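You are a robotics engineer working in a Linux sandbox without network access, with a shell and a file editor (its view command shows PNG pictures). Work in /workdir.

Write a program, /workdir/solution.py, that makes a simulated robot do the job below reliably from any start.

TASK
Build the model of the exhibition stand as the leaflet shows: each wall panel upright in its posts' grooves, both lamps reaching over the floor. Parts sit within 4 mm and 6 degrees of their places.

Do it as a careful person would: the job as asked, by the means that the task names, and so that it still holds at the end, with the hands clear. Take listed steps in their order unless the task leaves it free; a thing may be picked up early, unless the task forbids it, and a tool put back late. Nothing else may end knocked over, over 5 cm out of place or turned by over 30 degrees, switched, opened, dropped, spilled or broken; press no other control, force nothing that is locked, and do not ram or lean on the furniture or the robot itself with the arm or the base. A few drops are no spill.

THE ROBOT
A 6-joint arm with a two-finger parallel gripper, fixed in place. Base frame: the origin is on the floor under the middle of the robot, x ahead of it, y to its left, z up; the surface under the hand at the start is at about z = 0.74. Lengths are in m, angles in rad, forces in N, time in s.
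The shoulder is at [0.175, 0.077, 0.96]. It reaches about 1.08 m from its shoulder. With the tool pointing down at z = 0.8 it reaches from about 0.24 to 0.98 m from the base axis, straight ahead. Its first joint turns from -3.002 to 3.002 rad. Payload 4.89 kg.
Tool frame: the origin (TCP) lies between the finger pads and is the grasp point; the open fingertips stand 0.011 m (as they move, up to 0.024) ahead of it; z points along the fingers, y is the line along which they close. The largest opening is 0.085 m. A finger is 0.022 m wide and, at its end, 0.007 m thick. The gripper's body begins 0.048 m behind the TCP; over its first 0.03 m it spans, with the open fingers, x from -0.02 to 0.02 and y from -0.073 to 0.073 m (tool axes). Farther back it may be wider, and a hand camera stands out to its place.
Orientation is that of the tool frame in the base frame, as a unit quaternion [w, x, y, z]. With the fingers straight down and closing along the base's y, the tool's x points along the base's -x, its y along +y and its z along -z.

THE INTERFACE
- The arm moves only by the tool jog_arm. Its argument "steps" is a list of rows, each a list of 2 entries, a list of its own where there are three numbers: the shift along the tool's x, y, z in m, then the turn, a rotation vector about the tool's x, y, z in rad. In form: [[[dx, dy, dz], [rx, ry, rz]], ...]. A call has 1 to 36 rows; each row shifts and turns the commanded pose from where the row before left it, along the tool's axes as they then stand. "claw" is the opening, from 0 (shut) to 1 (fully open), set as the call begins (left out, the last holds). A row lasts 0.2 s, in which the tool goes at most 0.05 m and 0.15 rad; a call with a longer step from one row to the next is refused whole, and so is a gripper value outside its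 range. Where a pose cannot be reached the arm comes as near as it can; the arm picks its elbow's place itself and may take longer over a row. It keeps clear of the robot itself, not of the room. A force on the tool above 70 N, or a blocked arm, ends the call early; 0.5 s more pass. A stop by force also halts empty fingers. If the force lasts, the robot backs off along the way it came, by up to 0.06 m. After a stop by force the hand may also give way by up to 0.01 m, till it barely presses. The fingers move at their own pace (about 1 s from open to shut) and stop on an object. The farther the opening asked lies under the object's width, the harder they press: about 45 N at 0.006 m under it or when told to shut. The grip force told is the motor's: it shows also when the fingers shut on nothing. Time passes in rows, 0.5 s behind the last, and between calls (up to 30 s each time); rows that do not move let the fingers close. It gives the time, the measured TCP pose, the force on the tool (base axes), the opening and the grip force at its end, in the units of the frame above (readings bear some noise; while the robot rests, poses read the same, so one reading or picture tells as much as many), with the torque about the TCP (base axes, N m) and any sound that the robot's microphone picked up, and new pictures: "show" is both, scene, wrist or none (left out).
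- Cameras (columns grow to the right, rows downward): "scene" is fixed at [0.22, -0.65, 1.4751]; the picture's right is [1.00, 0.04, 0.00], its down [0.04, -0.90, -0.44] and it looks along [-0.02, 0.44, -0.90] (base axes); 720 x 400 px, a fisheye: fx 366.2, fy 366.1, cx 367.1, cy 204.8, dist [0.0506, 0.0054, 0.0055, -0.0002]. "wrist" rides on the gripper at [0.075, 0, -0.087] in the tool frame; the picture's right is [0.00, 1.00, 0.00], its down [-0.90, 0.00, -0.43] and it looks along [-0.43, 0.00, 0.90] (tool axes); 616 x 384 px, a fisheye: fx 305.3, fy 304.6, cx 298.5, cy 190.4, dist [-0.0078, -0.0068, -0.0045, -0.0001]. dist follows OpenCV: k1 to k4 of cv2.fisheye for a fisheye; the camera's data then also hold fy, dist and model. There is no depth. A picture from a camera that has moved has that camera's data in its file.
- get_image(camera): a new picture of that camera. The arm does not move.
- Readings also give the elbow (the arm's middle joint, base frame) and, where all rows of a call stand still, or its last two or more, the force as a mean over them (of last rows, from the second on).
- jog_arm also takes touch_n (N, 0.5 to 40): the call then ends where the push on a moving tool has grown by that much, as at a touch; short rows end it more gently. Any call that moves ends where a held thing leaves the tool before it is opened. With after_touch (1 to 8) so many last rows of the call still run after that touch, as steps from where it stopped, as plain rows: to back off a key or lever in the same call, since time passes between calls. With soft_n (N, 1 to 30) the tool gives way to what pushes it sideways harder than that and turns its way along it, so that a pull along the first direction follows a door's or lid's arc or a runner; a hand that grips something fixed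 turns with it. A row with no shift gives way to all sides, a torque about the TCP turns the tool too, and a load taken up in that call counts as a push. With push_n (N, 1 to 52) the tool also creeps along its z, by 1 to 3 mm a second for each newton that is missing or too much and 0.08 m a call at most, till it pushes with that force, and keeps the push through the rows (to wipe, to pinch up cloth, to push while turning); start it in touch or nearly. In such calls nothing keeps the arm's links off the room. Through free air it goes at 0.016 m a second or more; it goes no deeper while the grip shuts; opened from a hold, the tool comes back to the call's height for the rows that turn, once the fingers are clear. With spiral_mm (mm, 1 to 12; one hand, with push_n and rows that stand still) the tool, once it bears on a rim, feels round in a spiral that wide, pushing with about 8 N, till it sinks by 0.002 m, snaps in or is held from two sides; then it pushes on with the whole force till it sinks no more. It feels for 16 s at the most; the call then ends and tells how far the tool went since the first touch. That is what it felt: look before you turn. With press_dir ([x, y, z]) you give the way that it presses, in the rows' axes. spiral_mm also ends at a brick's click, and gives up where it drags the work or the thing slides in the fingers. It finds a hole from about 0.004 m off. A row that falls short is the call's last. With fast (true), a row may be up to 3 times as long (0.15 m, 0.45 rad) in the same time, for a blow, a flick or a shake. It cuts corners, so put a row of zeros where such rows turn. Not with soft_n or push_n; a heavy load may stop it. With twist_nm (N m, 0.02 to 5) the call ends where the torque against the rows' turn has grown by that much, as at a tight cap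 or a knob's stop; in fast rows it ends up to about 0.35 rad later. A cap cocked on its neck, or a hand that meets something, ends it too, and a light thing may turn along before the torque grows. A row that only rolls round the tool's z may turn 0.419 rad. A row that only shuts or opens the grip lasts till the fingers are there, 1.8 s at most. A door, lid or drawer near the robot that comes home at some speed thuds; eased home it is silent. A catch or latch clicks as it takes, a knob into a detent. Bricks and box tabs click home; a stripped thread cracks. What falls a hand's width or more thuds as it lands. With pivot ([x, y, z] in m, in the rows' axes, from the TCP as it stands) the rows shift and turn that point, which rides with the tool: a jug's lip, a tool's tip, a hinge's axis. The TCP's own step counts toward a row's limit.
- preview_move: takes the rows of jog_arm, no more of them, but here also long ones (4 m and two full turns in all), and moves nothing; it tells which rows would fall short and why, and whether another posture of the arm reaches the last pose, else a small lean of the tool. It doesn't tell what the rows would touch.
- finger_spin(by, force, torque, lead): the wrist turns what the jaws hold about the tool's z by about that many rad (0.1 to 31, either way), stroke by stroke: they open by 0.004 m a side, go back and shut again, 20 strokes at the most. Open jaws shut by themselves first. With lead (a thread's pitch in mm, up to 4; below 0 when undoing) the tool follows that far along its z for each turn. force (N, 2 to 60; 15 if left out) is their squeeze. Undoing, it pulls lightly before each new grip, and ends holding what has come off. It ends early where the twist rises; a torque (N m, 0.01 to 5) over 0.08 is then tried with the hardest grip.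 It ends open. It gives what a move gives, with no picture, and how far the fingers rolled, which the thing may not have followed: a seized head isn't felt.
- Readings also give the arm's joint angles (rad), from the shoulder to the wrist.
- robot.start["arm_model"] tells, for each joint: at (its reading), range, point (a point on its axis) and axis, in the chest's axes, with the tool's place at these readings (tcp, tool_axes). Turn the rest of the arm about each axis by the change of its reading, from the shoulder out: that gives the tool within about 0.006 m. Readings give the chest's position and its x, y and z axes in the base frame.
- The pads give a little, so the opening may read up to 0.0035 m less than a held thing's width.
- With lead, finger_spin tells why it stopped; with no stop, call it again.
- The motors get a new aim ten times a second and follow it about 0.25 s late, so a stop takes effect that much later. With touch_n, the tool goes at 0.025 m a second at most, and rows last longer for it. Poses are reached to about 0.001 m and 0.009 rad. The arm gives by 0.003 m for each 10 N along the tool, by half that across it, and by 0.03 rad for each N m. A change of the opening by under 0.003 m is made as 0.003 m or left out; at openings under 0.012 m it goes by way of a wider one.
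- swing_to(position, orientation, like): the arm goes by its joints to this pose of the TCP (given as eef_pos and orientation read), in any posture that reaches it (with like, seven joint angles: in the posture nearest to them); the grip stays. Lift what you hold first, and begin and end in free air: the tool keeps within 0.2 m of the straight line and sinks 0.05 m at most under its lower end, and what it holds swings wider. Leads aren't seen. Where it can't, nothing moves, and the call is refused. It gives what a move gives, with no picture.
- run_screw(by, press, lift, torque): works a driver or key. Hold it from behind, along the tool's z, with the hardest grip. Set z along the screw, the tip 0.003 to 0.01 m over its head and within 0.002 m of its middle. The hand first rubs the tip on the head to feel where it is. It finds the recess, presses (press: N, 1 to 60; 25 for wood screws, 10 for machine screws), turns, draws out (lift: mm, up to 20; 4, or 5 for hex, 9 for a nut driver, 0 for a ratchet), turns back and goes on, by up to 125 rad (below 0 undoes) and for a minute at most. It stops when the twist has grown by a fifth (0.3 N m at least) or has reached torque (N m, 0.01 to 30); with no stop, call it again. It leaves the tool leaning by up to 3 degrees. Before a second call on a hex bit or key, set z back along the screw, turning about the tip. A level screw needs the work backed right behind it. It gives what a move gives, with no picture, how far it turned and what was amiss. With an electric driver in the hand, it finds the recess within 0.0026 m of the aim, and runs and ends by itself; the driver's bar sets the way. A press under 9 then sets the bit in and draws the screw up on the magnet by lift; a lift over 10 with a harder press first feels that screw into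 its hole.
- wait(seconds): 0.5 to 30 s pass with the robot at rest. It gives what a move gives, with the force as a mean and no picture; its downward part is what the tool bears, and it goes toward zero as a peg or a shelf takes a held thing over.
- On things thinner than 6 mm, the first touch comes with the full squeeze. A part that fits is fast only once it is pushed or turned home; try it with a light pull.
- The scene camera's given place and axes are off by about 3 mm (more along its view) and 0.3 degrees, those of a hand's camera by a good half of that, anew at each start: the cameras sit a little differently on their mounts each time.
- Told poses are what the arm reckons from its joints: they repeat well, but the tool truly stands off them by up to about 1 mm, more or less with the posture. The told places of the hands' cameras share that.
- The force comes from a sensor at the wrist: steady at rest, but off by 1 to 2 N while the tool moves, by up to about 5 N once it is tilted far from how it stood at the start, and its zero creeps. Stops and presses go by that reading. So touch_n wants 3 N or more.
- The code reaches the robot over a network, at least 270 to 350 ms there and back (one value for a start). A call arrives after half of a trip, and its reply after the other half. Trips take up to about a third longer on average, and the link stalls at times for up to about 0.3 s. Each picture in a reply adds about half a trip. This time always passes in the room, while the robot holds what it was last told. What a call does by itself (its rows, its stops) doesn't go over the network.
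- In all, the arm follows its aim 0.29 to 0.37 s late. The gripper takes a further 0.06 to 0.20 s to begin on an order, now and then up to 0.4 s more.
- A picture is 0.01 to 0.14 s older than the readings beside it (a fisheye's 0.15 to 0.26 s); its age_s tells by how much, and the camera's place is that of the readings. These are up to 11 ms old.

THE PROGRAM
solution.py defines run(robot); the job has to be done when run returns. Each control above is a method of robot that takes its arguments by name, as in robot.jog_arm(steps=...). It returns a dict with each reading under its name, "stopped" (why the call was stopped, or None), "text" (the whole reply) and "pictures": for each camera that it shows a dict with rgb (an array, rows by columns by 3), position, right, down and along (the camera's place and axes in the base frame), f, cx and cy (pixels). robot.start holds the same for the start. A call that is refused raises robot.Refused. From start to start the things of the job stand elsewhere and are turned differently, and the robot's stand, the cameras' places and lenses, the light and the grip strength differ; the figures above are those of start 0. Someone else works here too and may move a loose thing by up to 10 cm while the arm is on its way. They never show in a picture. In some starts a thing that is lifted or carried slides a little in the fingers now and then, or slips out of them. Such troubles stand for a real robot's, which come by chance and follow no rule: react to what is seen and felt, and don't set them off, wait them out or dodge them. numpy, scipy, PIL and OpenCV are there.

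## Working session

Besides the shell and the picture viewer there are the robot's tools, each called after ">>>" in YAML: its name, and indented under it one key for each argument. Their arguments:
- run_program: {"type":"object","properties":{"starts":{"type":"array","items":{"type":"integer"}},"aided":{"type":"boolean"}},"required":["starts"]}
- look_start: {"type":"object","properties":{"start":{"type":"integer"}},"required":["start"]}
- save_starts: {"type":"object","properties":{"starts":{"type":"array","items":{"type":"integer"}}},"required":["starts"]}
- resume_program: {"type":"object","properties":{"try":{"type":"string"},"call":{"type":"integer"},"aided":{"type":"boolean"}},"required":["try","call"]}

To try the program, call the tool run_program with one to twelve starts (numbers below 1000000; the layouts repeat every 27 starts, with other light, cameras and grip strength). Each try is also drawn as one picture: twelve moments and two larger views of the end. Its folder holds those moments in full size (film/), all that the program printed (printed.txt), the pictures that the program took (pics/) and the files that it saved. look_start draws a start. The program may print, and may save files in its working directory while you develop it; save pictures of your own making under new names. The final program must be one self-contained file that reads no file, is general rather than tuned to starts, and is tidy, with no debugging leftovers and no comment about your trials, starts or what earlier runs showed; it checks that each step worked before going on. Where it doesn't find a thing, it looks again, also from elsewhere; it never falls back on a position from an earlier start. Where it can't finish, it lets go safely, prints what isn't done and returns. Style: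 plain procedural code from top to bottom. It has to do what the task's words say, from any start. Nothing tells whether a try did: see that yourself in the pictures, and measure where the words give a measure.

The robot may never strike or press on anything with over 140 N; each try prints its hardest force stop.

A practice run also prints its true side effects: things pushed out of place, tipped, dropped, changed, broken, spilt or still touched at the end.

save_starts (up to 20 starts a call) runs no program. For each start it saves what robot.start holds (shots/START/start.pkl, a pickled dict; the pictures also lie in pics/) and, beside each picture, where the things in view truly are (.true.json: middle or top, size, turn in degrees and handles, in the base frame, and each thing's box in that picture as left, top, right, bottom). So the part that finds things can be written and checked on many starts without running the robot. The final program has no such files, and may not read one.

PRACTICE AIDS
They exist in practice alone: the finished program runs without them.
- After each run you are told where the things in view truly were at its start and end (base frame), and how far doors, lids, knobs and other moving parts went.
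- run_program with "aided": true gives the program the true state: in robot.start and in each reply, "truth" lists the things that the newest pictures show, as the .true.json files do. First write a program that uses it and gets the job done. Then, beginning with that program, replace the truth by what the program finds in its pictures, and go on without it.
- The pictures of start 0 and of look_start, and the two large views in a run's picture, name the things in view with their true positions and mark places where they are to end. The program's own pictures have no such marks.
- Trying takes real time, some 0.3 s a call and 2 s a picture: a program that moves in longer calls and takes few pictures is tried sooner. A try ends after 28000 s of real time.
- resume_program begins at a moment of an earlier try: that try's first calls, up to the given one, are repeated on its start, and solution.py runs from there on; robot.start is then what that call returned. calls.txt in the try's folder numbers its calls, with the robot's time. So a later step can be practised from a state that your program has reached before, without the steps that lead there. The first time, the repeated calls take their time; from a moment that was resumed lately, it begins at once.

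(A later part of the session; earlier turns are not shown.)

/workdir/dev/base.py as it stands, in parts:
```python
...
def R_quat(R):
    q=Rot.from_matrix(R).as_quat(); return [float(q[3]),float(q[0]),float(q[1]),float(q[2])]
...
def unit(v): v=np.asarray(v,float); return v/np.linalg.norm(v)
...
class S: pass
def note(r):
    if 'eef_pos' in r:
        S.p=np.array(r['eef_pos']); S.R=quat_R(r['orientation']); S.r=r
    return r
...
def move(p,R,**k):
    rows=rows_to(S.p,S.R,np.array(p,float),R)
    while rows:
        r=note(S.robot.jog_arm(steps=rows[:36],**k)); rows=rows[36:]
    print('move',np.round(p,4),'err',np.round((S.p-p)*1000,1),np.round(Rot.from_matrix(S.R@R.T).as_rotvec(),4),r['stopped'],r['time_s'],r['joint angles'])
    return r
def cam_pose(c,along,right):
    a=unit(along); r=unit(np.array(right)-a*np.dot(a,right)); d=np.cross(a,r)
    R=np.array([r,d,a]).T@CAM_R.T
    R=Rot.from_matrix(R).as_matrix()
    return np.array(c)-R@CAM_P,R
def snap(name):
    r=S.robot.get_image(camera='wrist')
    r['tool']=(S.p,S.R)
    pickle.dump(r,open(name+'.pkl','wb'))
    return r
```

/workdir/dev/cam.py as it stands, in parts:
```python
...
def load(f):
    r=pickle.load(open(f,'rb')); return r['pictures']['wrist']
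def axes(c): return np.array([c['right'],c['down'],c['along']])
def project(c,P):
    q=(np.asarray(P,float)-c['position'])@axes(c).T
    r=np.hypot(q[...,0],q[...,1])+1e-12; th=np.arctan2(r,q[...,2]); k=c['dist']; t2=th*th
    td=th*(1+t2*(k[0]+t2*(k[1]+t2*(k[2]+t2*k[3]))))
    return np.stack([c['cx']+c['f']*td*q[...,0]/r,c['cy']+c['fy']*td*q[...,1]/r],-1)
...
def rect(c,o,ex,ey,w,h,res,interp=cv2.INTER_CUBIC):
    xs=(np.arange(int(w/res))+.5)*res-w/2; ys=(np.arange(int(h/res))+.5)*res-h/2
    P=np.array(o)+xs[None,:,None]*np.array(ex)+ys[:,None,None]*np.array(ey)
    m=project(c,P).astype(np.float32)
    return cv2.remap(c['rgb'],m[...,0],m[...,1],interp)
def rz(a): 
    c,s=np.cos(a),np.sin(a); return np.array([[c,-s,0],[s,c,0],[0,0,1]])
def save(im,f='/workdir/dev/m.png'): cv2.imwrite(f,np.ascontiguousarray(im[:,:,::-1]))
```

View /workdir/dev/m.png

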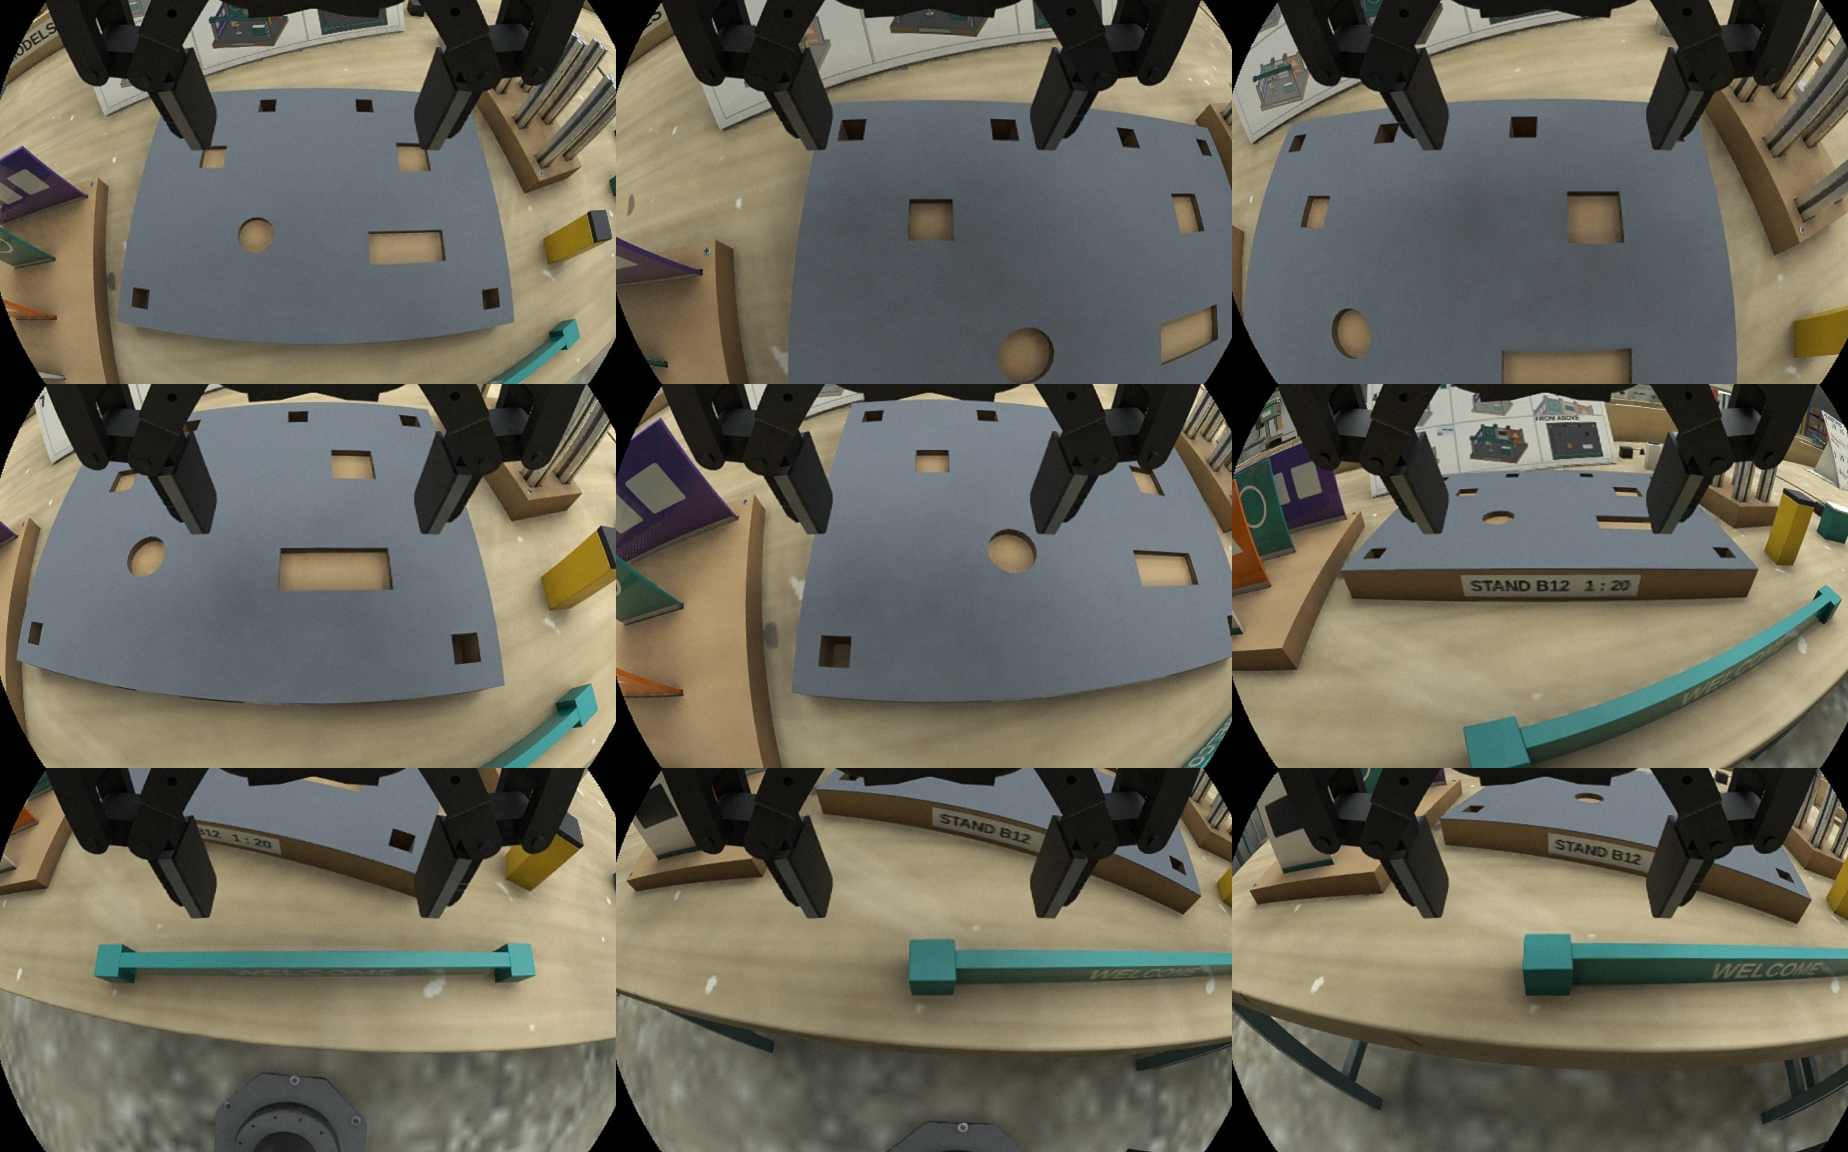

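View /workdir/dev/m2.png

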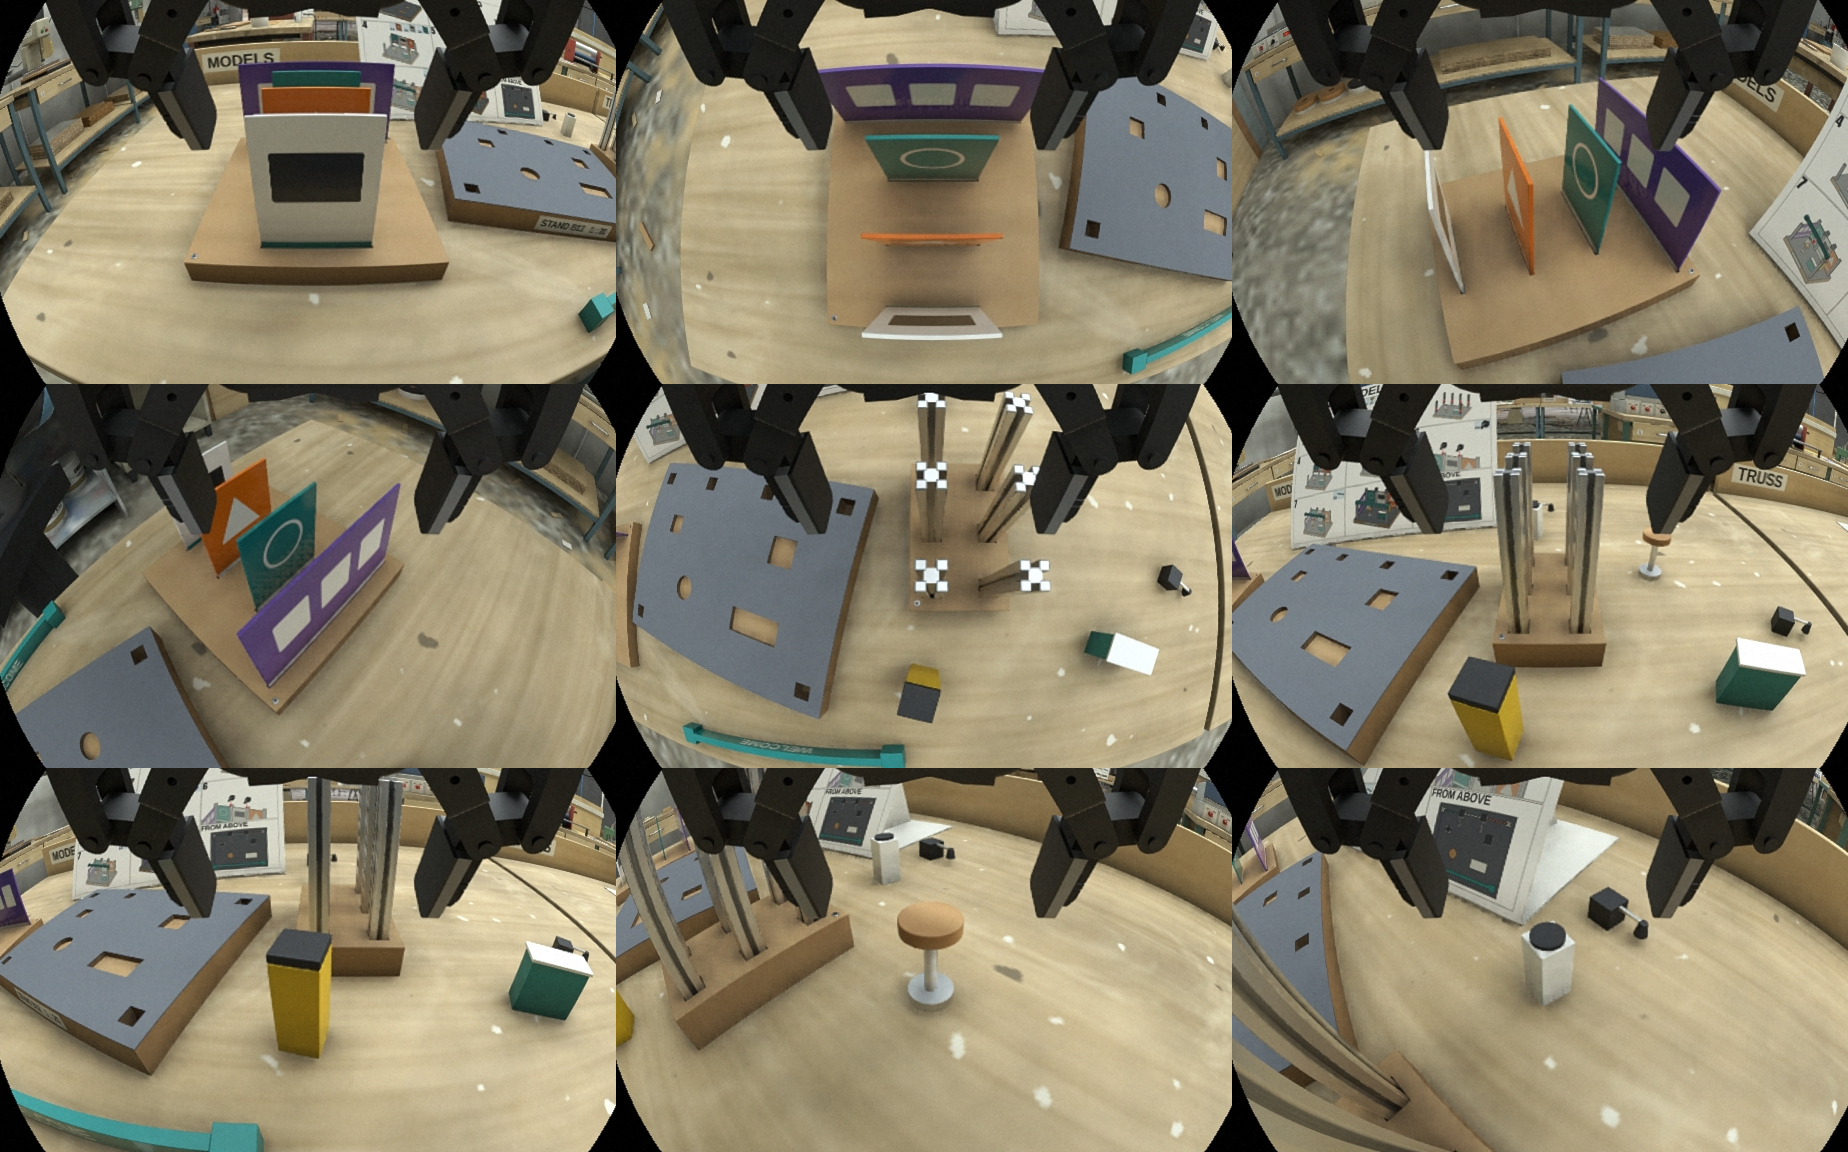

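View /workdir/runs/006_start0/film.png

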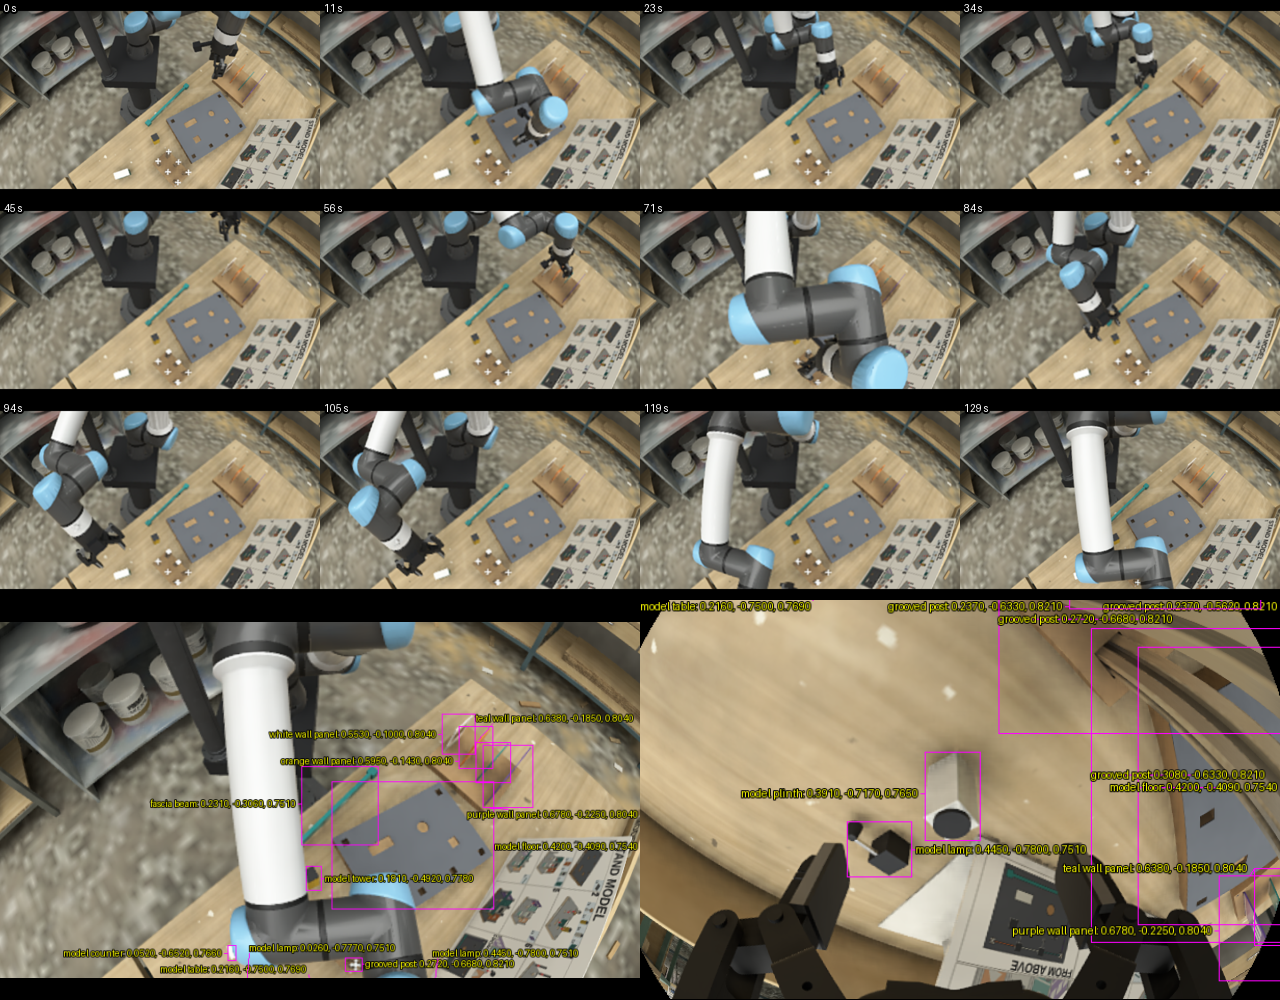

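```bash
cd /workdir; sed -n 1,28p runs/006_start0/printed.txt | cut -c1-170; python3 -c "
import pickle
for s in range(0,27,5):
    d=pickle.load(open(f'shots/{s}/start.pkl','rb')); print(d['arm_model']['range'])
"
```

```text
move [ 0.406  -0.3853  0.8978] err [-0.3 -0.5  0.3] [-0.0008  0.      0.0014] None 2.5 [-1.101, 0.209, 0.0, 2.004, 2.206, 1.571, -0.073]
move [ 0.5263 -0.4108  0.8253] err [ 0.7 -0.1 -0.9] [0.0002 0.0018 0.0014] None 6.2 [-0.937, 0.532, 0.0, 1.759, 2.279, 1.573, 0.089]
move [ 0.3977 -0.4881  0.8253] err [-0.7  0.9  0.2] [-0.     -0.0027  0.0031] None 9.8 [-1.194, 0.475, 0.0, 1.854, 2.32, 1.571, -0.168]
move [ 0.3462 -0.4024  0.8253] err [ 0.7 -0.2  0.7] [-0.0045 -0.0024 -0.0058] None 13.3 [-1.225, 0.293, 0.0, 2.142, 2.429, 1.573, -0.188]
move [ 0.4748 -0.3251  0.8253] err [-0.1  0.5 -1.1] [0.0074 0.0023 0.0014] None 17.9 [-0.923, 0.358, 0.0, 2.046, 2.389, 1.567, 0.105]
move [ 0.3321 -0.2623  0.8358] err [ 3.3 -1.7  0.5] [ 0.0102  0.0038 -0.0024] None 21.6 [-1.169, 0.131, 0.0, 2.775, 3.405, 1.503, -0.12]
move [ 0.2416 -0.3152  0.8249] err [-0.   0.2  1. ] [-0.0034  0.0031  0.002 ] None 26.6 [-1.346, 0.089, 0.0, 2.374, 2.316, 1.684, -0.623]
move [ 0.3299 -0.2086  0.8082] err [ 0.3  0.8 -0.3] [-0.0009  0.0014  0.0025] None 30.3 [-1.056, 0.026, 0.0, 2.564, 2.581, 1.576, -0.342]
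move [ 0.3046 -0.1866  0.7939] err [ 16.6 -14.3   8.9] [0.2906 0.336  0.001 ] None 33.8 [-1.161, 0.016, 0.0, 2.786, 3.023, 1.466, -0.435]
move [ 0.3212 -0.2009  1.    ] err [0.1 0.8 0.2] [-0.0007 -0.0019  0.0001] None 37.7 [-1.159, -0.607, 0.0, 2.426, 2.042, 1.466, -0.433]
move [ 0.5135 -0.061   1.    ] err [-0.  -0.7 -0.6] [ 0.0013  0.0056 -0.0021] None 39.9 [-0.309, -0.173, 0.0, 2.316, 2.602, 1.799, 0.422]
move [ 0.5135 -0.061   0.8858] err [ 0.6 -0.   0.1] [ 0.0042 -0.0024 -0.0009] None 41.5 [-0.311, 0.106, 0.0, 2.468, 3.042, 1.794, 0.424]
move [ 0.5141 -0.061   1.    ] err [-0.6  0.9  0.2] [0. 0. 0.] None 45.0 [-0.309, -0.176, 0.0, 2.32, 2.609, 1.794, 0.426]
move [ 0.6277 -0.1751  1.    ] err [ 0.2 -0.8 -0.2] [-0.0042 -0.0003 -0.0015] None 47.2 [-0.552, 0.389, 0.0, 1.424, 1.55, 1.511, 0.227]
move [ 0.6277 -0.1751  0.9333] err [ 0.6  0.5 -0.2] [-0.0034  0.0015 -0.0014] None 48.6 [-0.55, 0.44, 0.0, 1.531, 1.707, 1.511, 0.229]
move [ 0.6283 -0.1746  1.    ] err [ 0.  -0.3  1. ] [ 0.0083 -0.0013  0.0009] None 51.9 [-0.553, 0.391, 0.0, 1.419, 1.543, 1.506, 0.223]
move [ 0.5453 -0.1952  1.    ] err [ 0.5 -0.5 -0.2] [-0.0041  0.0032  0.0006] None 54.9 [-0.792, 0.0, 0.0, 2.016, 2.133, 1.255, -1.213]
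move [ 0.5453 -0.1952  0.9297] err [-0.4  0.3 -0.4] [-0.0008 -0.0025  0.0011] None 56.3 [-0.798, 0.094, 0.0, 2.126, 2.339, 1.248, -1.216]
move [ 0.5449 -0.1949  1.    ] err [ 0.2 -0.2  0.3] [0. 0. 0.] None 59.6 [-0.798, -0.003, 0.0, 2.019, 2.133, 1.25, -1.216]
move [ 0.6599 -0.2671  1.    ] err [ 0.4 -0.2 -0.1] [0.0038 0.0024 0.0051] None 62.2 [-0.675, 0.436, 0.0, 1.386, 1.724, 1.433, -2.171]
move [ 0.6599 -0.2671  0.9413] err [ 0.1  0.5 -0.5] [-0.0022 -0.0051 -0.004 ] None 63.6 [-0.675, 0.473, 0.0, 1.491, 1.878, 1.433, -2.161]
move [ 0.66   -0.2666  1.    ] err [ 0.5 -0.4  0.6] [0. 0. 0.] None 66.9 [-0.675, 0.429, 0.0, 1.395, 1.738, 1.433, -2.161]
move [ 0.2563 -0.5816  1.    ] err [-0.1 -0.5  0.7] [-0.0026  0.0015 -0.0022] None 71.4 [-1.386, 0.485, 0.0, 1.288, 1.475, 1.772, -0.567]
move [ 0.2563 -0.5816  0.9297] err [ 0.2  0.3 -0.5] [ 0.0012  0.0046 -0.0012] None 72.8 [-1.384, 0.534, 0.0, 1.401, 1.634, 1.773, -0.565]
move [ 0.2565 -0.5813  1.    ] err [0.1 0.8 1.1] [-0.0006 -0.0023  0.0024] None 76.2 [-1.384, 0.485, 0.0, 1.288, 1.471, 1.772, -0.569]
move [ 0.1682 -0.5288  1.    ] err [-0.2 -1.1 -0.4] [0.0037 0.0026 0.0008] None 78.6 [-1.82, -0.014, 0.0, 2.124, 2.388, 1.136, -0.976]
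move [ 0.1682 -0.5288  0.9073] err [ 0.3 -0.1  0.1] [-0.0018 -0.0041  0.0021] None 80.2 [-1.824, 0.152, 0.0, 2.251, 2.683, 1.129, -0.979]
move [ 0.1532 -0.4643  0.8444] err [  3.9 -15.5  15.4] [-0.0035 -0.0034  0.0017] None 83.7 [-1.887, 0.166, 0.0, 2.426, 2.841, 1.114, -1.044]
[[-2.96706, 2.96706], [-1.65806, 1.95477], [0.0, 0.0], [0.03491, 2.86234], [-1.15192, 4.76475], [-2.96706, 2.96706], [-3.05433, 3.05433]]
[[-2.96706, 2.96706], [-1.65806, 1.95477], [0.0, 0.0], [0.03491, 2.86234], [-1.15192, 4.76475], [-2.96706, 2.96706], [-3.05433, 3.05433]]
[[-2.96706, 2.96706], [-1.65806, 1.95477], [0.0, 0.0], [0.03491, 2.86234], [-1.15192, 4.76475], [-2.96706, 2.96706], [-3.05433, 3.05433]]
[[-2.96706, 2.96706], [-1.65806, 1.95477], [0.0, 0.0], [0.03491, 2.86234], [-1.15192, 4.76475], [-2.96706, 2.96706], [-3.05433, 3.05433]]
[[-2.96706, 2.96706], [-1.65806, 1.95477], [0.0, 0.0], [0.03491, 2.86234], [-1.15192, 4.76475], [-2.96706, 2.96706], [-3.05433, 3.05433]]
[[-2.96706, 2.96706], [-1.65806, 1.95477], [0.0, 0.0], [0.03491, 2.86234], [-1.15192, 4.76475], [-2.96706, 2.96706], [-3.05433, 3.05433]]
```

```bash
cd /workdir/dev; python3 -c "
from cam import *
R=rz(np.radians(-149)); o=np.array([0.42,-0.409,0.768])
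def grid(im,res,step=0.01,w=None,h=None):
    H,W=im.shape[:2]; im=im.copy()
    for k in range(-40,41):
        x=int(round(W/2+k*step/res)); y=int(round(H/2+k*step/res))
        if 0<=x<W: im[::4,x]=(255,0,0) if k%5 else (255,255,0)
        if 0<=y<H: im[y,::4]=(255,0,0) if k%5 else (255,255,0)
    return im
c=load('../runs/006_start0/f0.pkl')
save(grid(rect(c,o,R[:,0],-R[:,1],0.34,0.25,0.00025),0.00025))
c=load('../runs/006_start0/q0.pkl'); B=rz(np.radians(-135))
a=grid(rect(c,B@[0.23,0.565,0.898],B[:,0],-B[:,1],0.03,0.03,0.00006),0.00006,0.002)
b=grid(rect(c,B@[0.28,0.565,0.898],B[:,0],-B[:,1],0.03,0.03,0.00006),0.00006,0.002)
d=grid(rect(c,B@[0.23,0.615,0.898],B[:,0],-B[:,1],0.03,0.03,0.00006),0.00006,0.002)
save(np.hstack([a,b,d]),'m2.png')
"
```

```text
(no output)
```

View /workdir/dev/m.png

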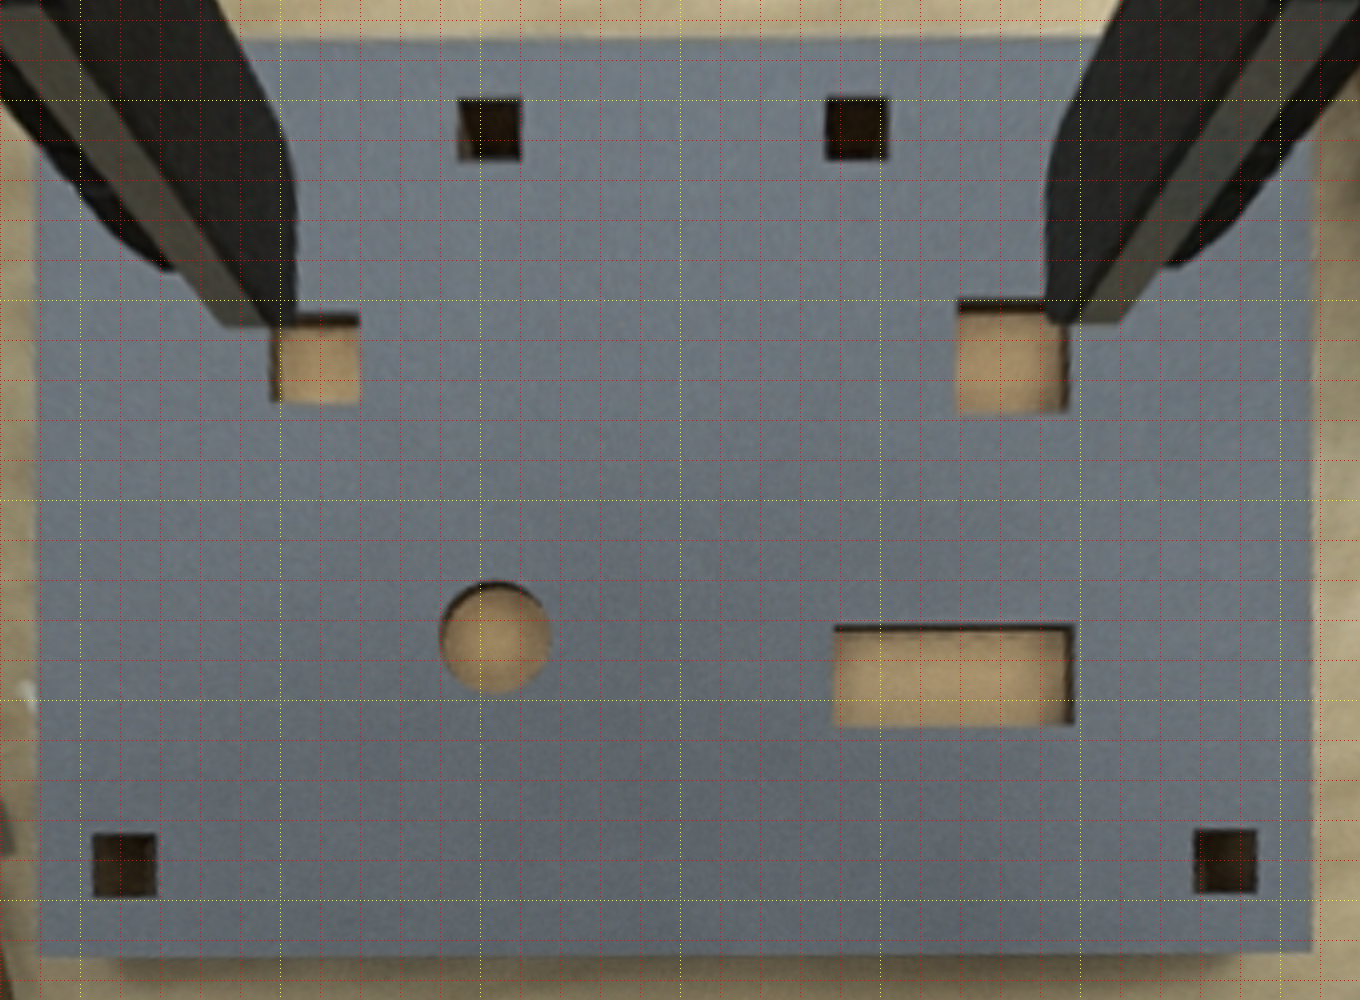

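View /workdir/dev/m2.png

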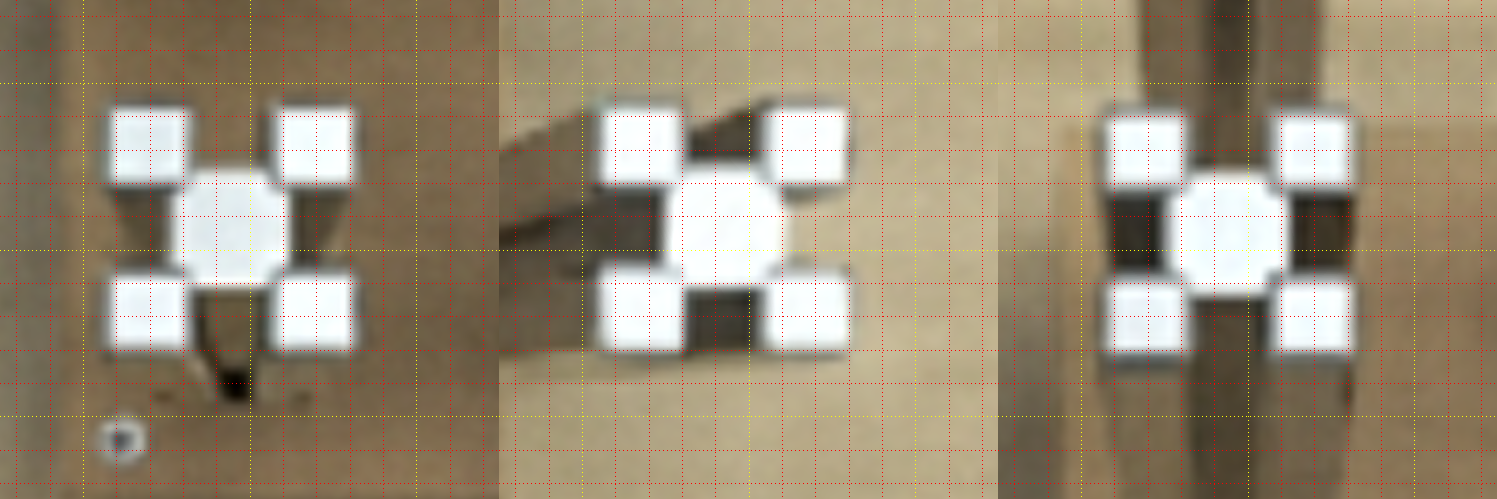

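```bash
cd /workdir/dev; cat > fit0.py <<'EOF'
from cam import *
from scipy.optimize import least_squares
from scipy.spatial.transform import Rotation as Rot
from scipy.ndimage import map_coordinates
def rectpts(cx,cy,w,h,inward,step=0.002,m=0.002):
    P=[];N=[]
    for n,L,d in (((1,0),h,w),((-1,0),h,w),((0,1),w,h),((0,-1),w,h)):
        n=np.array(n,float);t=np.array([-n[1],n[0]])
        for s in np.linspace(-1,1,cnt(L))*(L/2-m):
            P.append([cx,cy]+n*d/2+t*s);N.append(n*inward)
    return P,N
def cnt(L): return 6 if L<0.035 else 12 if L<0.1 else 50
names='fw fh hs px py pl_x pl_y pl_s to_x to_y to_s ta_x ta_y ta_d co_x co_y co_w co_h'.split()
g0=np.array([320,230,16,46,92,-90,35,22,84,35,28,-45,-35,28,69,-45,60,25])/1000
def model(g):
    P,N=rectpts(0,0,g[0],g[1],1)
    for x,y in ((-3,1),(-1,1),(1,1),(3,1),(-3,-1),(3,-1)):
        a,b=rectpts(x*g[3],y*g[4],g[2],g[2],-1);P+=a;N+=b
    for r in ((g[5],g[6],g[7],g[7]),(g[8],g[9],g[10],g[10]),g[14:18]):
        a,b=rectpts(*r,-1);P+=a;N+=b
    for a in np.arange(24)*np.pi/12:
        n=np.array([np.cos(a),np.sin(a)]);P.append(g[11:13]+n*g[13]/2);N.append(-n)
    return np.c_[P,np.zeros(len(P))],np.c_[N,np.zeros(len(P))]
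def corr(c,d):
    A=axes(c); c=dict(c); c['position']=c['position']+d[:3]@A; A=Rot.from_rotvec(d[3:6]).as_matrix().T@A
    c['right'],c['down'],c['along']=A; 
    if len(d)>6: c['f']*=1+d[6]; c['fy']*=1+d[6]
    return c
def measure(c,P,N,reach):
    p=project(c,P); T=np.cross([0,0,1],N); t=project(c,P+T*1e-4)-p; t/=np.linalg.norm(t,axis=1)[:,None]
    n=np.c_[t[:,1],-t[:,0]]; n*=np.sign(((project(c,P+N*1e-4)-p)*n).sum(1))[:,None]
    s=np.arange(-reach-2,reach+2.01,0.25)
    im=c['rgb'].astype(np.float32)
    pr=0
    for k in(-1,0,1):
        q=p[:,None]+s[None,:,None]*n[:,None]+k*t[:,None]
        pr=pr+np.stack([map_coordinates(im[...,ch],[q[...,1],q[...,0]],order=3) for ch in range(3)],-1)/3
    ins=pr[:,:4].mean(1)
    okc=(ins[:,2]>ins[:,0]*1.05)&(ins[:,2]>60)
    g=np.linalg.norm(pr[:,4:]-pr[:,:-4],axis=2); ss=s[2:-2]
    i=np.argmax((g[:,1:-1]>=g[:,2:])&(g[:,1:-1]>=g[:,:-2])&(g[:,1:-1]>0.4*g.max(1)[:,None]),1)+1
    r=np.arange(len(i)); a,b,d=g[r,i-1],g[r,i],g[r,i+1]
    off=ss[i]+0.25*0.5*(a-d)/(a-2*b+d-1e-9)
    ok=okc&(b>12)&(p[:,0]>8)&(p[:,0]<608)&(p[:,1]>8)&(p[:,1]<376)&(abs(off)<reach)
    return p+off[:,None]*n,n,ok
if __name__=='__main__':
    fs=[f'../runs/006_start0/{k}.pkl' for k in 'f0 f1 f2 f3 f4 f5 p1 q0 q1 t0'.split()]+[f'../runs/004_start0/a{i}.pkl' for i in (0,3,4,5)]
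    V=[load(f) for f in fs]
    x=np.r_[0.42,-0.409,0.768,np.radians(-149),np.zeros(7),g0,np.zeros(3*len(V))]
    def world(x,k):
        P,N=model(x[11:29]);R=rz(x[3]);return P@R.T+x[:3]+x[29+3*k:32+3*k],N@R.T
    for reach in(5,3,2):
        M=[measure(corr(c,x[4:11]),*world(x,k),reach) for k,c in enumerate(V)]
        def res(x,split=False):
            P0=world(x,0)[0]-x[29:32]
            r=[((project(corr(c,x[4:11]),P0+x[29+3*k:32+3*k])-m[0])*m[1]).sum(1)[m[2]] for k,(c,m) in enumerate(zip(V,M))]
            if split: return r
            return np.concatenate(r+[x[29:]/0.0005*0.3,[(x[11]-.32)*1e4]])
        x=least_squares(res,x,loss='cauchy',f_scale=0.3,x_scale=1e-3).x
    print(x[:3],np.degrees(x[3]),'cam mm',x[4:7]*1e3,'deg',np.degrees(x[7:10]),'f',x[10])
    print({n:round(v*1e3,2) for n,v in zip(names,x[11:29].tolist())})
    for k,r in enumerate(res(x,1)): print(fs[k][-6:],len(r),np.median(abs(r)).round(3),(x[29+3*k:32+3*k]*1e3).round(2))
    np.save('cal0.npy',x)
EOF
time python3 fit0.py
```

```text
Traceback (most recent call last):
  File "/workdir/dev/fit0.py", line 59, in <module>
    x=least_squares(res,x,loss='cauchy',f_scale=0.3,x_scale=1e-3).x
      ~~~~~~~~~~~~~^^^^^^^^^^^^^^^^^^^^^^^^^^^^^^^^^^^^^^^^^^^^^^
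  File "/workdir/dev/fit0.py", line 56, in res
    r=[((project(corr(c,x[4:11]),P0+x[29+3*k:32+3*k])-m[0])*m[1]).sum(1)[m[2]] for k,(c,m) in enumerate(zip(V,M))]
         ~~~~~~~~~~~~~~~~~~~~~~~~~~~~~~~~~~~~~~~~~~~~^~~~~
ValueError: operands could not be broadcast together with shapes (540,2) (452,2) 

real	0m1.794s
user	0m1.847s
sys	0m0.145s
```

```bash
cd /workdir/dev; sed -i 's/^def cnt(L).*/def cnt(L): return 6 if L<0.1 else 50/; s/x_scale=1e-3/x_scale="jac",max_nfev=30/' fit0.py; time python3 fit0.py
```

```text
Traceback (most recent call last):
  File "/workdir/dev/fit0.py", line 59, in <module>
    x=least_squares(res,x,loss='cauchy',f_scale=0.3,x_scale="jac",max_nfev=30).x
      ~~~~~~~~~~~~~^^^^^^^^^^^^^^^^^^^^^^^^^^^^^^^^^^^^^^^^^^^^^^^^^^^^^^^^^^^
  File "/workdir/dev/fit0.py", line 56, in res
    r=[((project(corr(c,x[4:11]),P0+x[29+3*k:32+3*k])-m[0])*m[1]).sum(1)[m[2]] for k,(c,m) in enumerate(zip(V,M))]
         ~~~~~~~~~~~~~~~~~~~~~~~~~~~~~~~~~~~~~~~~~~~~^~~~~
ValueError: operands could not be broadcast together with shapes (528,2) (440,2) 

real	0m1.787s
user	0m1.999s
sys	0m0.097s
```

```bash
cd /workdir/dev; cat >> cam.py <<'EOF'
def gn(res,x,scale=0.3,n=4,eps=1e-6,prior=None):
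    x=np.array(x,float)
    for it in range(n):
        r=res(x); J=np.stack([(res(x+eps*e)-r)/eps for e in np.eye(len(x))],1)
        dx=np.zeros(len(x))
        for k in range(8):
            e=r+J@dx; s=max(scale,1.5*np.median(abs(e))); w=1/(1+(e/s)**2)
            H=J.T@(J*w[:,None]); g=J.T@(r*w)
            if prior is not None: H=H+np.diag((0.3/prior[1])**2); g=g+(0.3/prior[1])**2*(x-prior[0])
            dx=-np.linalg.solve(H,g)
        x+=dx
    return x
EOF
python3 - <<'EOF'
s=open('fit0.py').read()
s=s.replace("return np.concatenate(r+[x[29:]/0.0005*0.3,[(x[11]-.32)*1e4]])","return np.concatenate(r)")
s=s.replace("""x=least_squares(res,x,loss='cauchy',f_scale=0.3,x_scale="jac",max_nfev=30).x""","x=gn(res,x,prior=(x0,sg),n=2)")
s=s.replace("    def world(x,k):","    x0=x.copy(); sg=np.r_[1,1,0.01,1,[0.003]*3,[0.005]*3,0.003,1e-5,[0.01]*17,[0.0002]*(3*len(V))]\n    def world(x,k):")
open('fit0.py','w').write(s)
EOF
time python3 fit0.py
```

```text
[ 0.42059812 -0.41006492  0.76769803] -148.76126669932162 cam mm [-1.73843258  0.57496457 -0.05976881] deg [ 0.08172535  0.05276111 -0.04494549] f -0.00025624968585227044
{'fw': 320.0, 'fh': 229.9, 'hs': 15.96, 'px': 46.0, 'py': 92.0, 'pl_x': -89.97, 'pl_y': 34.97, 'pl_s': 22.54, 'to_x': 85.09, 'to_y': 35.07, 'to_s': 28.59, 'ta_x': -44.97, 'ta_y': -35.04, 'ta_d': 28.23, 'co_x': 70.03, 'co_y': -44.98, 'co_w': 60.56, 'co_h': 25.58}
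f0.pkl 349 0.103 [ 0.05  0.   -0.05]
f1.pkl 253 0.119 [0.26 0.08 0.11]
f2.pkl 247 0.096 [0.12 0.07 0.18]
f3.pkl 351 0.129 [0.28 0.06 0.29]
f4.pkl 290 0.13 [0.17 0.27 0.05]
f5.pkl 311 0.133 [0.04 0.19 0.25]
p1.pkl 248 0.097 [ 0.03  0.35 -0.05]
q0.pkl 391 0.081 [-0.21 -0.31 -0.17]
q1.pkl 369 0.101 [ 0.14  0.12 -0.25]
t0.pkl 345 0.117 [0.18 0.22 0.03]
a0.pkl 415 0.163 [-0.19 -0.44 -0.03]
a3.pkl 373 0.121 [ 0.04 -0.06 -0.21]
a4.pkl 405 0.103 [-0.62 -0.65 -0.23]
a5.pkl 354 0.106 [-0.28  0.11  0.08]
real	0m4.830s
user	0m5.646s
sys	0m0.063s
```

```bash
cd /workdir
cat dev/base.py > solution.py; cat >> solution.py <<'EOF'
def run(robot):
    S.robot=robot; note(robot.start)
    B=rz(np.radians(-45)); u,v,z=B.T
    def P(a,b,c): return B@np.array([a,b,c])
    R=np.array([-v,-u,-z]).T
    t0=time.time()
    move(P(0.05,0.62,1.0),R)
    def jog(d,w,n=1,pad=0,**k):
        p0,R0=S.p,S.R
        r=note(robot.jog_arm(steps=[[list(np.array(d)/n*1e-3),list(np.array(w)/n*1e-3)]]*n+[[[0,0,0],[0,0,0]]]*pad,**k))
        print(d,w,'->',np.round(R0.T@(S.p-p0)*1e3,1),np.round(Rot.from_matrix(R0.T@S.R).as_rotvec()*1e3,0),r['joint angles'],r['contact_force'],r['time_s'])
    Z=[0,0,0]
    for i in range(2): jog(Z,Z)
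    for i in range(8): jog([0.2,0,0],Z)
    for i in range(6): jog([-0.5,0,0],Z)
    for i in range(6): jog([0,0.5,0],Z)
    for i in range(3): jog([0,2,0],Z)
    for i in range(3): jog([0,-2,0],Z,pad=3)
    for i in range(3): jog([0,0,10],Z,n=3)
    for i in range(3): jog([0,0,-10],Z,n=3,pad=3)
    for i in range(5): jog(Z,[3,0,0])
    for i in range(5): jog(Z,[0,3,0])
    for i in range(5): jog(Z,[0,0,3])
    print('real',time.time()-t0)
    # look back at the mast
    for k,(c,t) in enumerate([(P(-0.1,0.62,1.0),np.array([0.25,0.3,1.35])),(P(0.3,0.55,1.0),np.array([0.2,0.3,1.3]))]):
        a=unit(t-c); p,R=cam_pose(c,a,np.cross(a,z))
        try:
            r=note(robot.swing_to(position=p.tolist(),orientation=R_quat(R))); print(r['text']); snap(f'mast{k}')
        except robot.Refused as e: print('refused',e)
EOF
```

```text
(no output)
```

>>> run_program:
  starts: [10]

```text
start 10: the program ran to its end; ended at 69 s after 52 calls; force stops 0; side effects: none; picture: runs/007_start10/film.png
truly, at the start (base frame, m): model floor middle [0.515, 0.424, 0.754], turned -38.0 degrees; grooved post middle [0.703, 0.237, 0.821], turned -45.0 degrees; grooved post middle [0.739, 0.202, 0.821], turned -45.0 degrees; grooved post middle [0.739, 0.273, 0.821], turned -45.0 degrees; grooved post middle [0.774, 0.237, 0.821], turned -45.0 degrees; grooved post middle [0.774, 0.308, 0.821], turned -45.0 degrees; grooved post middle [0.81, 0.273, 0.821], turned -45.0 degrees; white wall panel middle [0.242, 0.553, 0.804], turned -45.0 degrees; orange wall panel middle [0.284, 0.595, 0.804], turned -45.0 degrees; teal wall panel middle [0.326, 0.638, 0.804], turned -45.0 degrees; purple wall panel middle [0.366, 0.678, 0.804], turned -45.0 degrees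; model counter middle [0.712, 0.093, 0.766], turned 141.0 degrees; model plinth middle [0.679, 0.542, 0.765], turned 141.0 degrees; model tower middle [0.779, 0.421, 0.778], turned -175.0 degrees; model table middle [0.879, 0.133, 0.769], turned -1.0 degrees; fascia beam middle [0.342, 0.325, 0.751], turned -41.0 degrees
truly, at the end (base frame, m): model floor middle [0.515, 0.424, 0.754], turned -38.0 degrees; grooved post middle [0.703, 0.237, 0.821], turned -45.0 degrees; grooved post middle [0.739, 0.202, 0.821], turned -45.0 degrees; grooved post middle [0.739, 0.273, 0.821], turned -45.0 degrees; grooved post middle [0.774, 0.237, 0.821], turned -45.0 degrees; grooved post middle [0.774, 0.308, 0.821], turned -45.0 degrees; grooved post middle [0.81, 0.273, 0.821], turned -45.0 degrees; white wall panel middle [0.242, 0.553, 0.804], turned -45.0 degrees; orange wall panel middle [0.284, 0.595, 0.804], turned -45.0 degrees; teal wall panel middle [0.326, 0.638, 0.804], turned -45.0 degrees; purple wall panel middle [0.366, 0.678, 0.804], turned -45.0 degrees; model counter middle [0.712, 0.093, 0.766], turned 141.0 degrees; model plinth middle [0.679, 0.542, 0.765], turned 141.0 degrees; model tower middle [0.779, 0.421, 0.778], turned -175.0 degrees; model table middle [0.879, 0.133, 0.769], turned -1.0 degrees; fascia beam middle [0.342, 0.325, 0.751], turned -41.0 degrees
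0, 0] -> [ 0.   0.  10.4] [0. 0. 0.] [0.543, 0.241, 0.0, 1.724, 1.967, 1.571, -0.239] [0.2, 0.8, 1.2] 41.3
[0, 0, 10] [0, 0, 0] -> [ 0.   0.1 10. ] [0. 0. 0.] [0.543, 0.25, 0.0, 1.74, 1.991, 1.571, -0.239] [0.4, 0.9, 0.2] 42.9
[0, 0, -10] [0, 0, 0] -> [ 0.2 -0.1 -9.7] [ 1. -2.  0.] [0.543, 0.241, 0.0, 1.726, 1.967, 1.571, -0.239] [-0.7, 0.9, 0.6] 45.2
[0, 0, -10] [0, 0, 0] -> [  0.2   0.2 -10.2] [0. 0. 0.] [0.543, 0.23, 0.0, 1.71, 1.943, 1.571, -0.239] [-0.4, 0.9, -0.2] 47.4
[0, 0, -10] [0, 0, 0] -> [ -0.2  -0.1 -10. ] [-1.  2. -0.] [0.543, 0.223, 0.0, 1.693, 1.916, 1.571, -0.239] [-0.1, 0.9, 0.5] 49.7
[0, 0, 0] [3, 0, 0] -> [0. 0. 0.] [0. 0. 0.] [0.543, 0.223, 0.0, 1.693, 1.916, 1.571, -0.239] [-0.3, 0.7, 0.3] 50.9
[0, 0, 0] [3, 0, 0] -> [0. 0. 0.] [0. 0. 0.] [0.543, 0.223, 0.0, 1.693, 1.916, 1.571, -0.239] [-0.2, 0.6, 0.2] 52.1
[0, 0, 0] [3, 0, 0] -> [0. 0. 0.] [ 8.  1. -0.] [0.546, 0.223, 0.0, 1.691, 1.916, 1.58, -0.236] [0.2, 0.9, 0.2] 53.4
[0, 0, 0] [3, 0, 0] -> [-0.1  0.1 -0. ] [0. 0. 0.] [0.546, 0.223, 0.0, 1.691, 1.916, 1.58, -0.236] [-0.3, 0.9, 0.0] 54.6
[0, 0, 0] [3, 0, 0] -> [0. 0. 0.] [0. 0. 0.] [0.546, 0.223, 0.0, 1.691, 1.916, 1.58, -0.236] [0.1, 0.8, -0.2] 55.8
[0, 0, 0] [0, 3, 0] -> [ 0.1  0.1 -0. ] [10.  2. -0.] [0.552, 0.225, 0.0, 1.689, 1.915, 1.588, -0.232] [-0.4, 0.4, 0.0] 57.1
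[0, 0, 0] [0, 3, 0] -> [0. 0. 0.] [0. 0. 0.] [0.552, 0.225, 0.0, 1.689, 1.915, 1.588, -0.232] [-0.5, 0.3, -0.2] 58.3
[0, 0, 0] [0, 3, 0] -> [0. 0. 0.] [0. 0. 0.] [0.552, 0.225, 0.0, 1.689, 1.915, 1.588, -0.232] [-0.5, 0.6, 0.0] 59.5
[0, 0, 0] [0, 3, 0] -> [-0.1 -0.  -0.1] [-2. 10. -0.] [0.552, 0.229, 0.0, 1.682, 1.902, 1.588, -0.232] [-0.6, -0.1, -0.3] 60.7
[0, 0, 0] [0, 3, 0] -> [-0.   0.   0.1] [0. 0. 0.] [0.552, 0.23, 0.0, 1.682, 1.902, 1.588, -0.232] [-0.5, 0.3, 0.0] 62.0
[0, 0, 0] [0, 0, 3] -> [0. 0. 0.] [0. 0. 0.] [0.552, 0.229, 0.0, 1.682, 1.902, 1.588, -0.232] [-0.7, 0.6, -0.5] 63.1
[0, 0, 0] [0, 0, 3] -> [0. 0. 0.] [0. 0. 0.] [0.552, 0.229, 0.0, 1.682, 1.902, 1.588, -0.232] [-0.4, 0.3, -0.2] 64.4
[0, 0, 0] [0, 0, 3] -> [0. 0. 0.] [-0.  0.  9.] [0.552, 0.23, 0.0, 1.682, 1.902, 1.588, -0.223] [-1.0, 0.7, -0.3] 65.5
[0, 0, 0] [0, 0, 3] -> [0. 0. 0.] [0. 0. 0.] [0.552, 0.23, 0.0, 1.682, 1.902, 1.588, -0.223] [-1.1, 0.8, -0.2] 66.7
[0, 0, 0] [0, 0, 3] -> [0. 0. 0.] [0. 0. 0.] [0.552, 0.23, 0.0, 1.682, 1.902, 1.588, -0.223] [-1.1, 0.7, -0.2] 68.0
real 27.085144758224487
refused it found no way there; nothing moved
refused it found no way there; nothing moved
```

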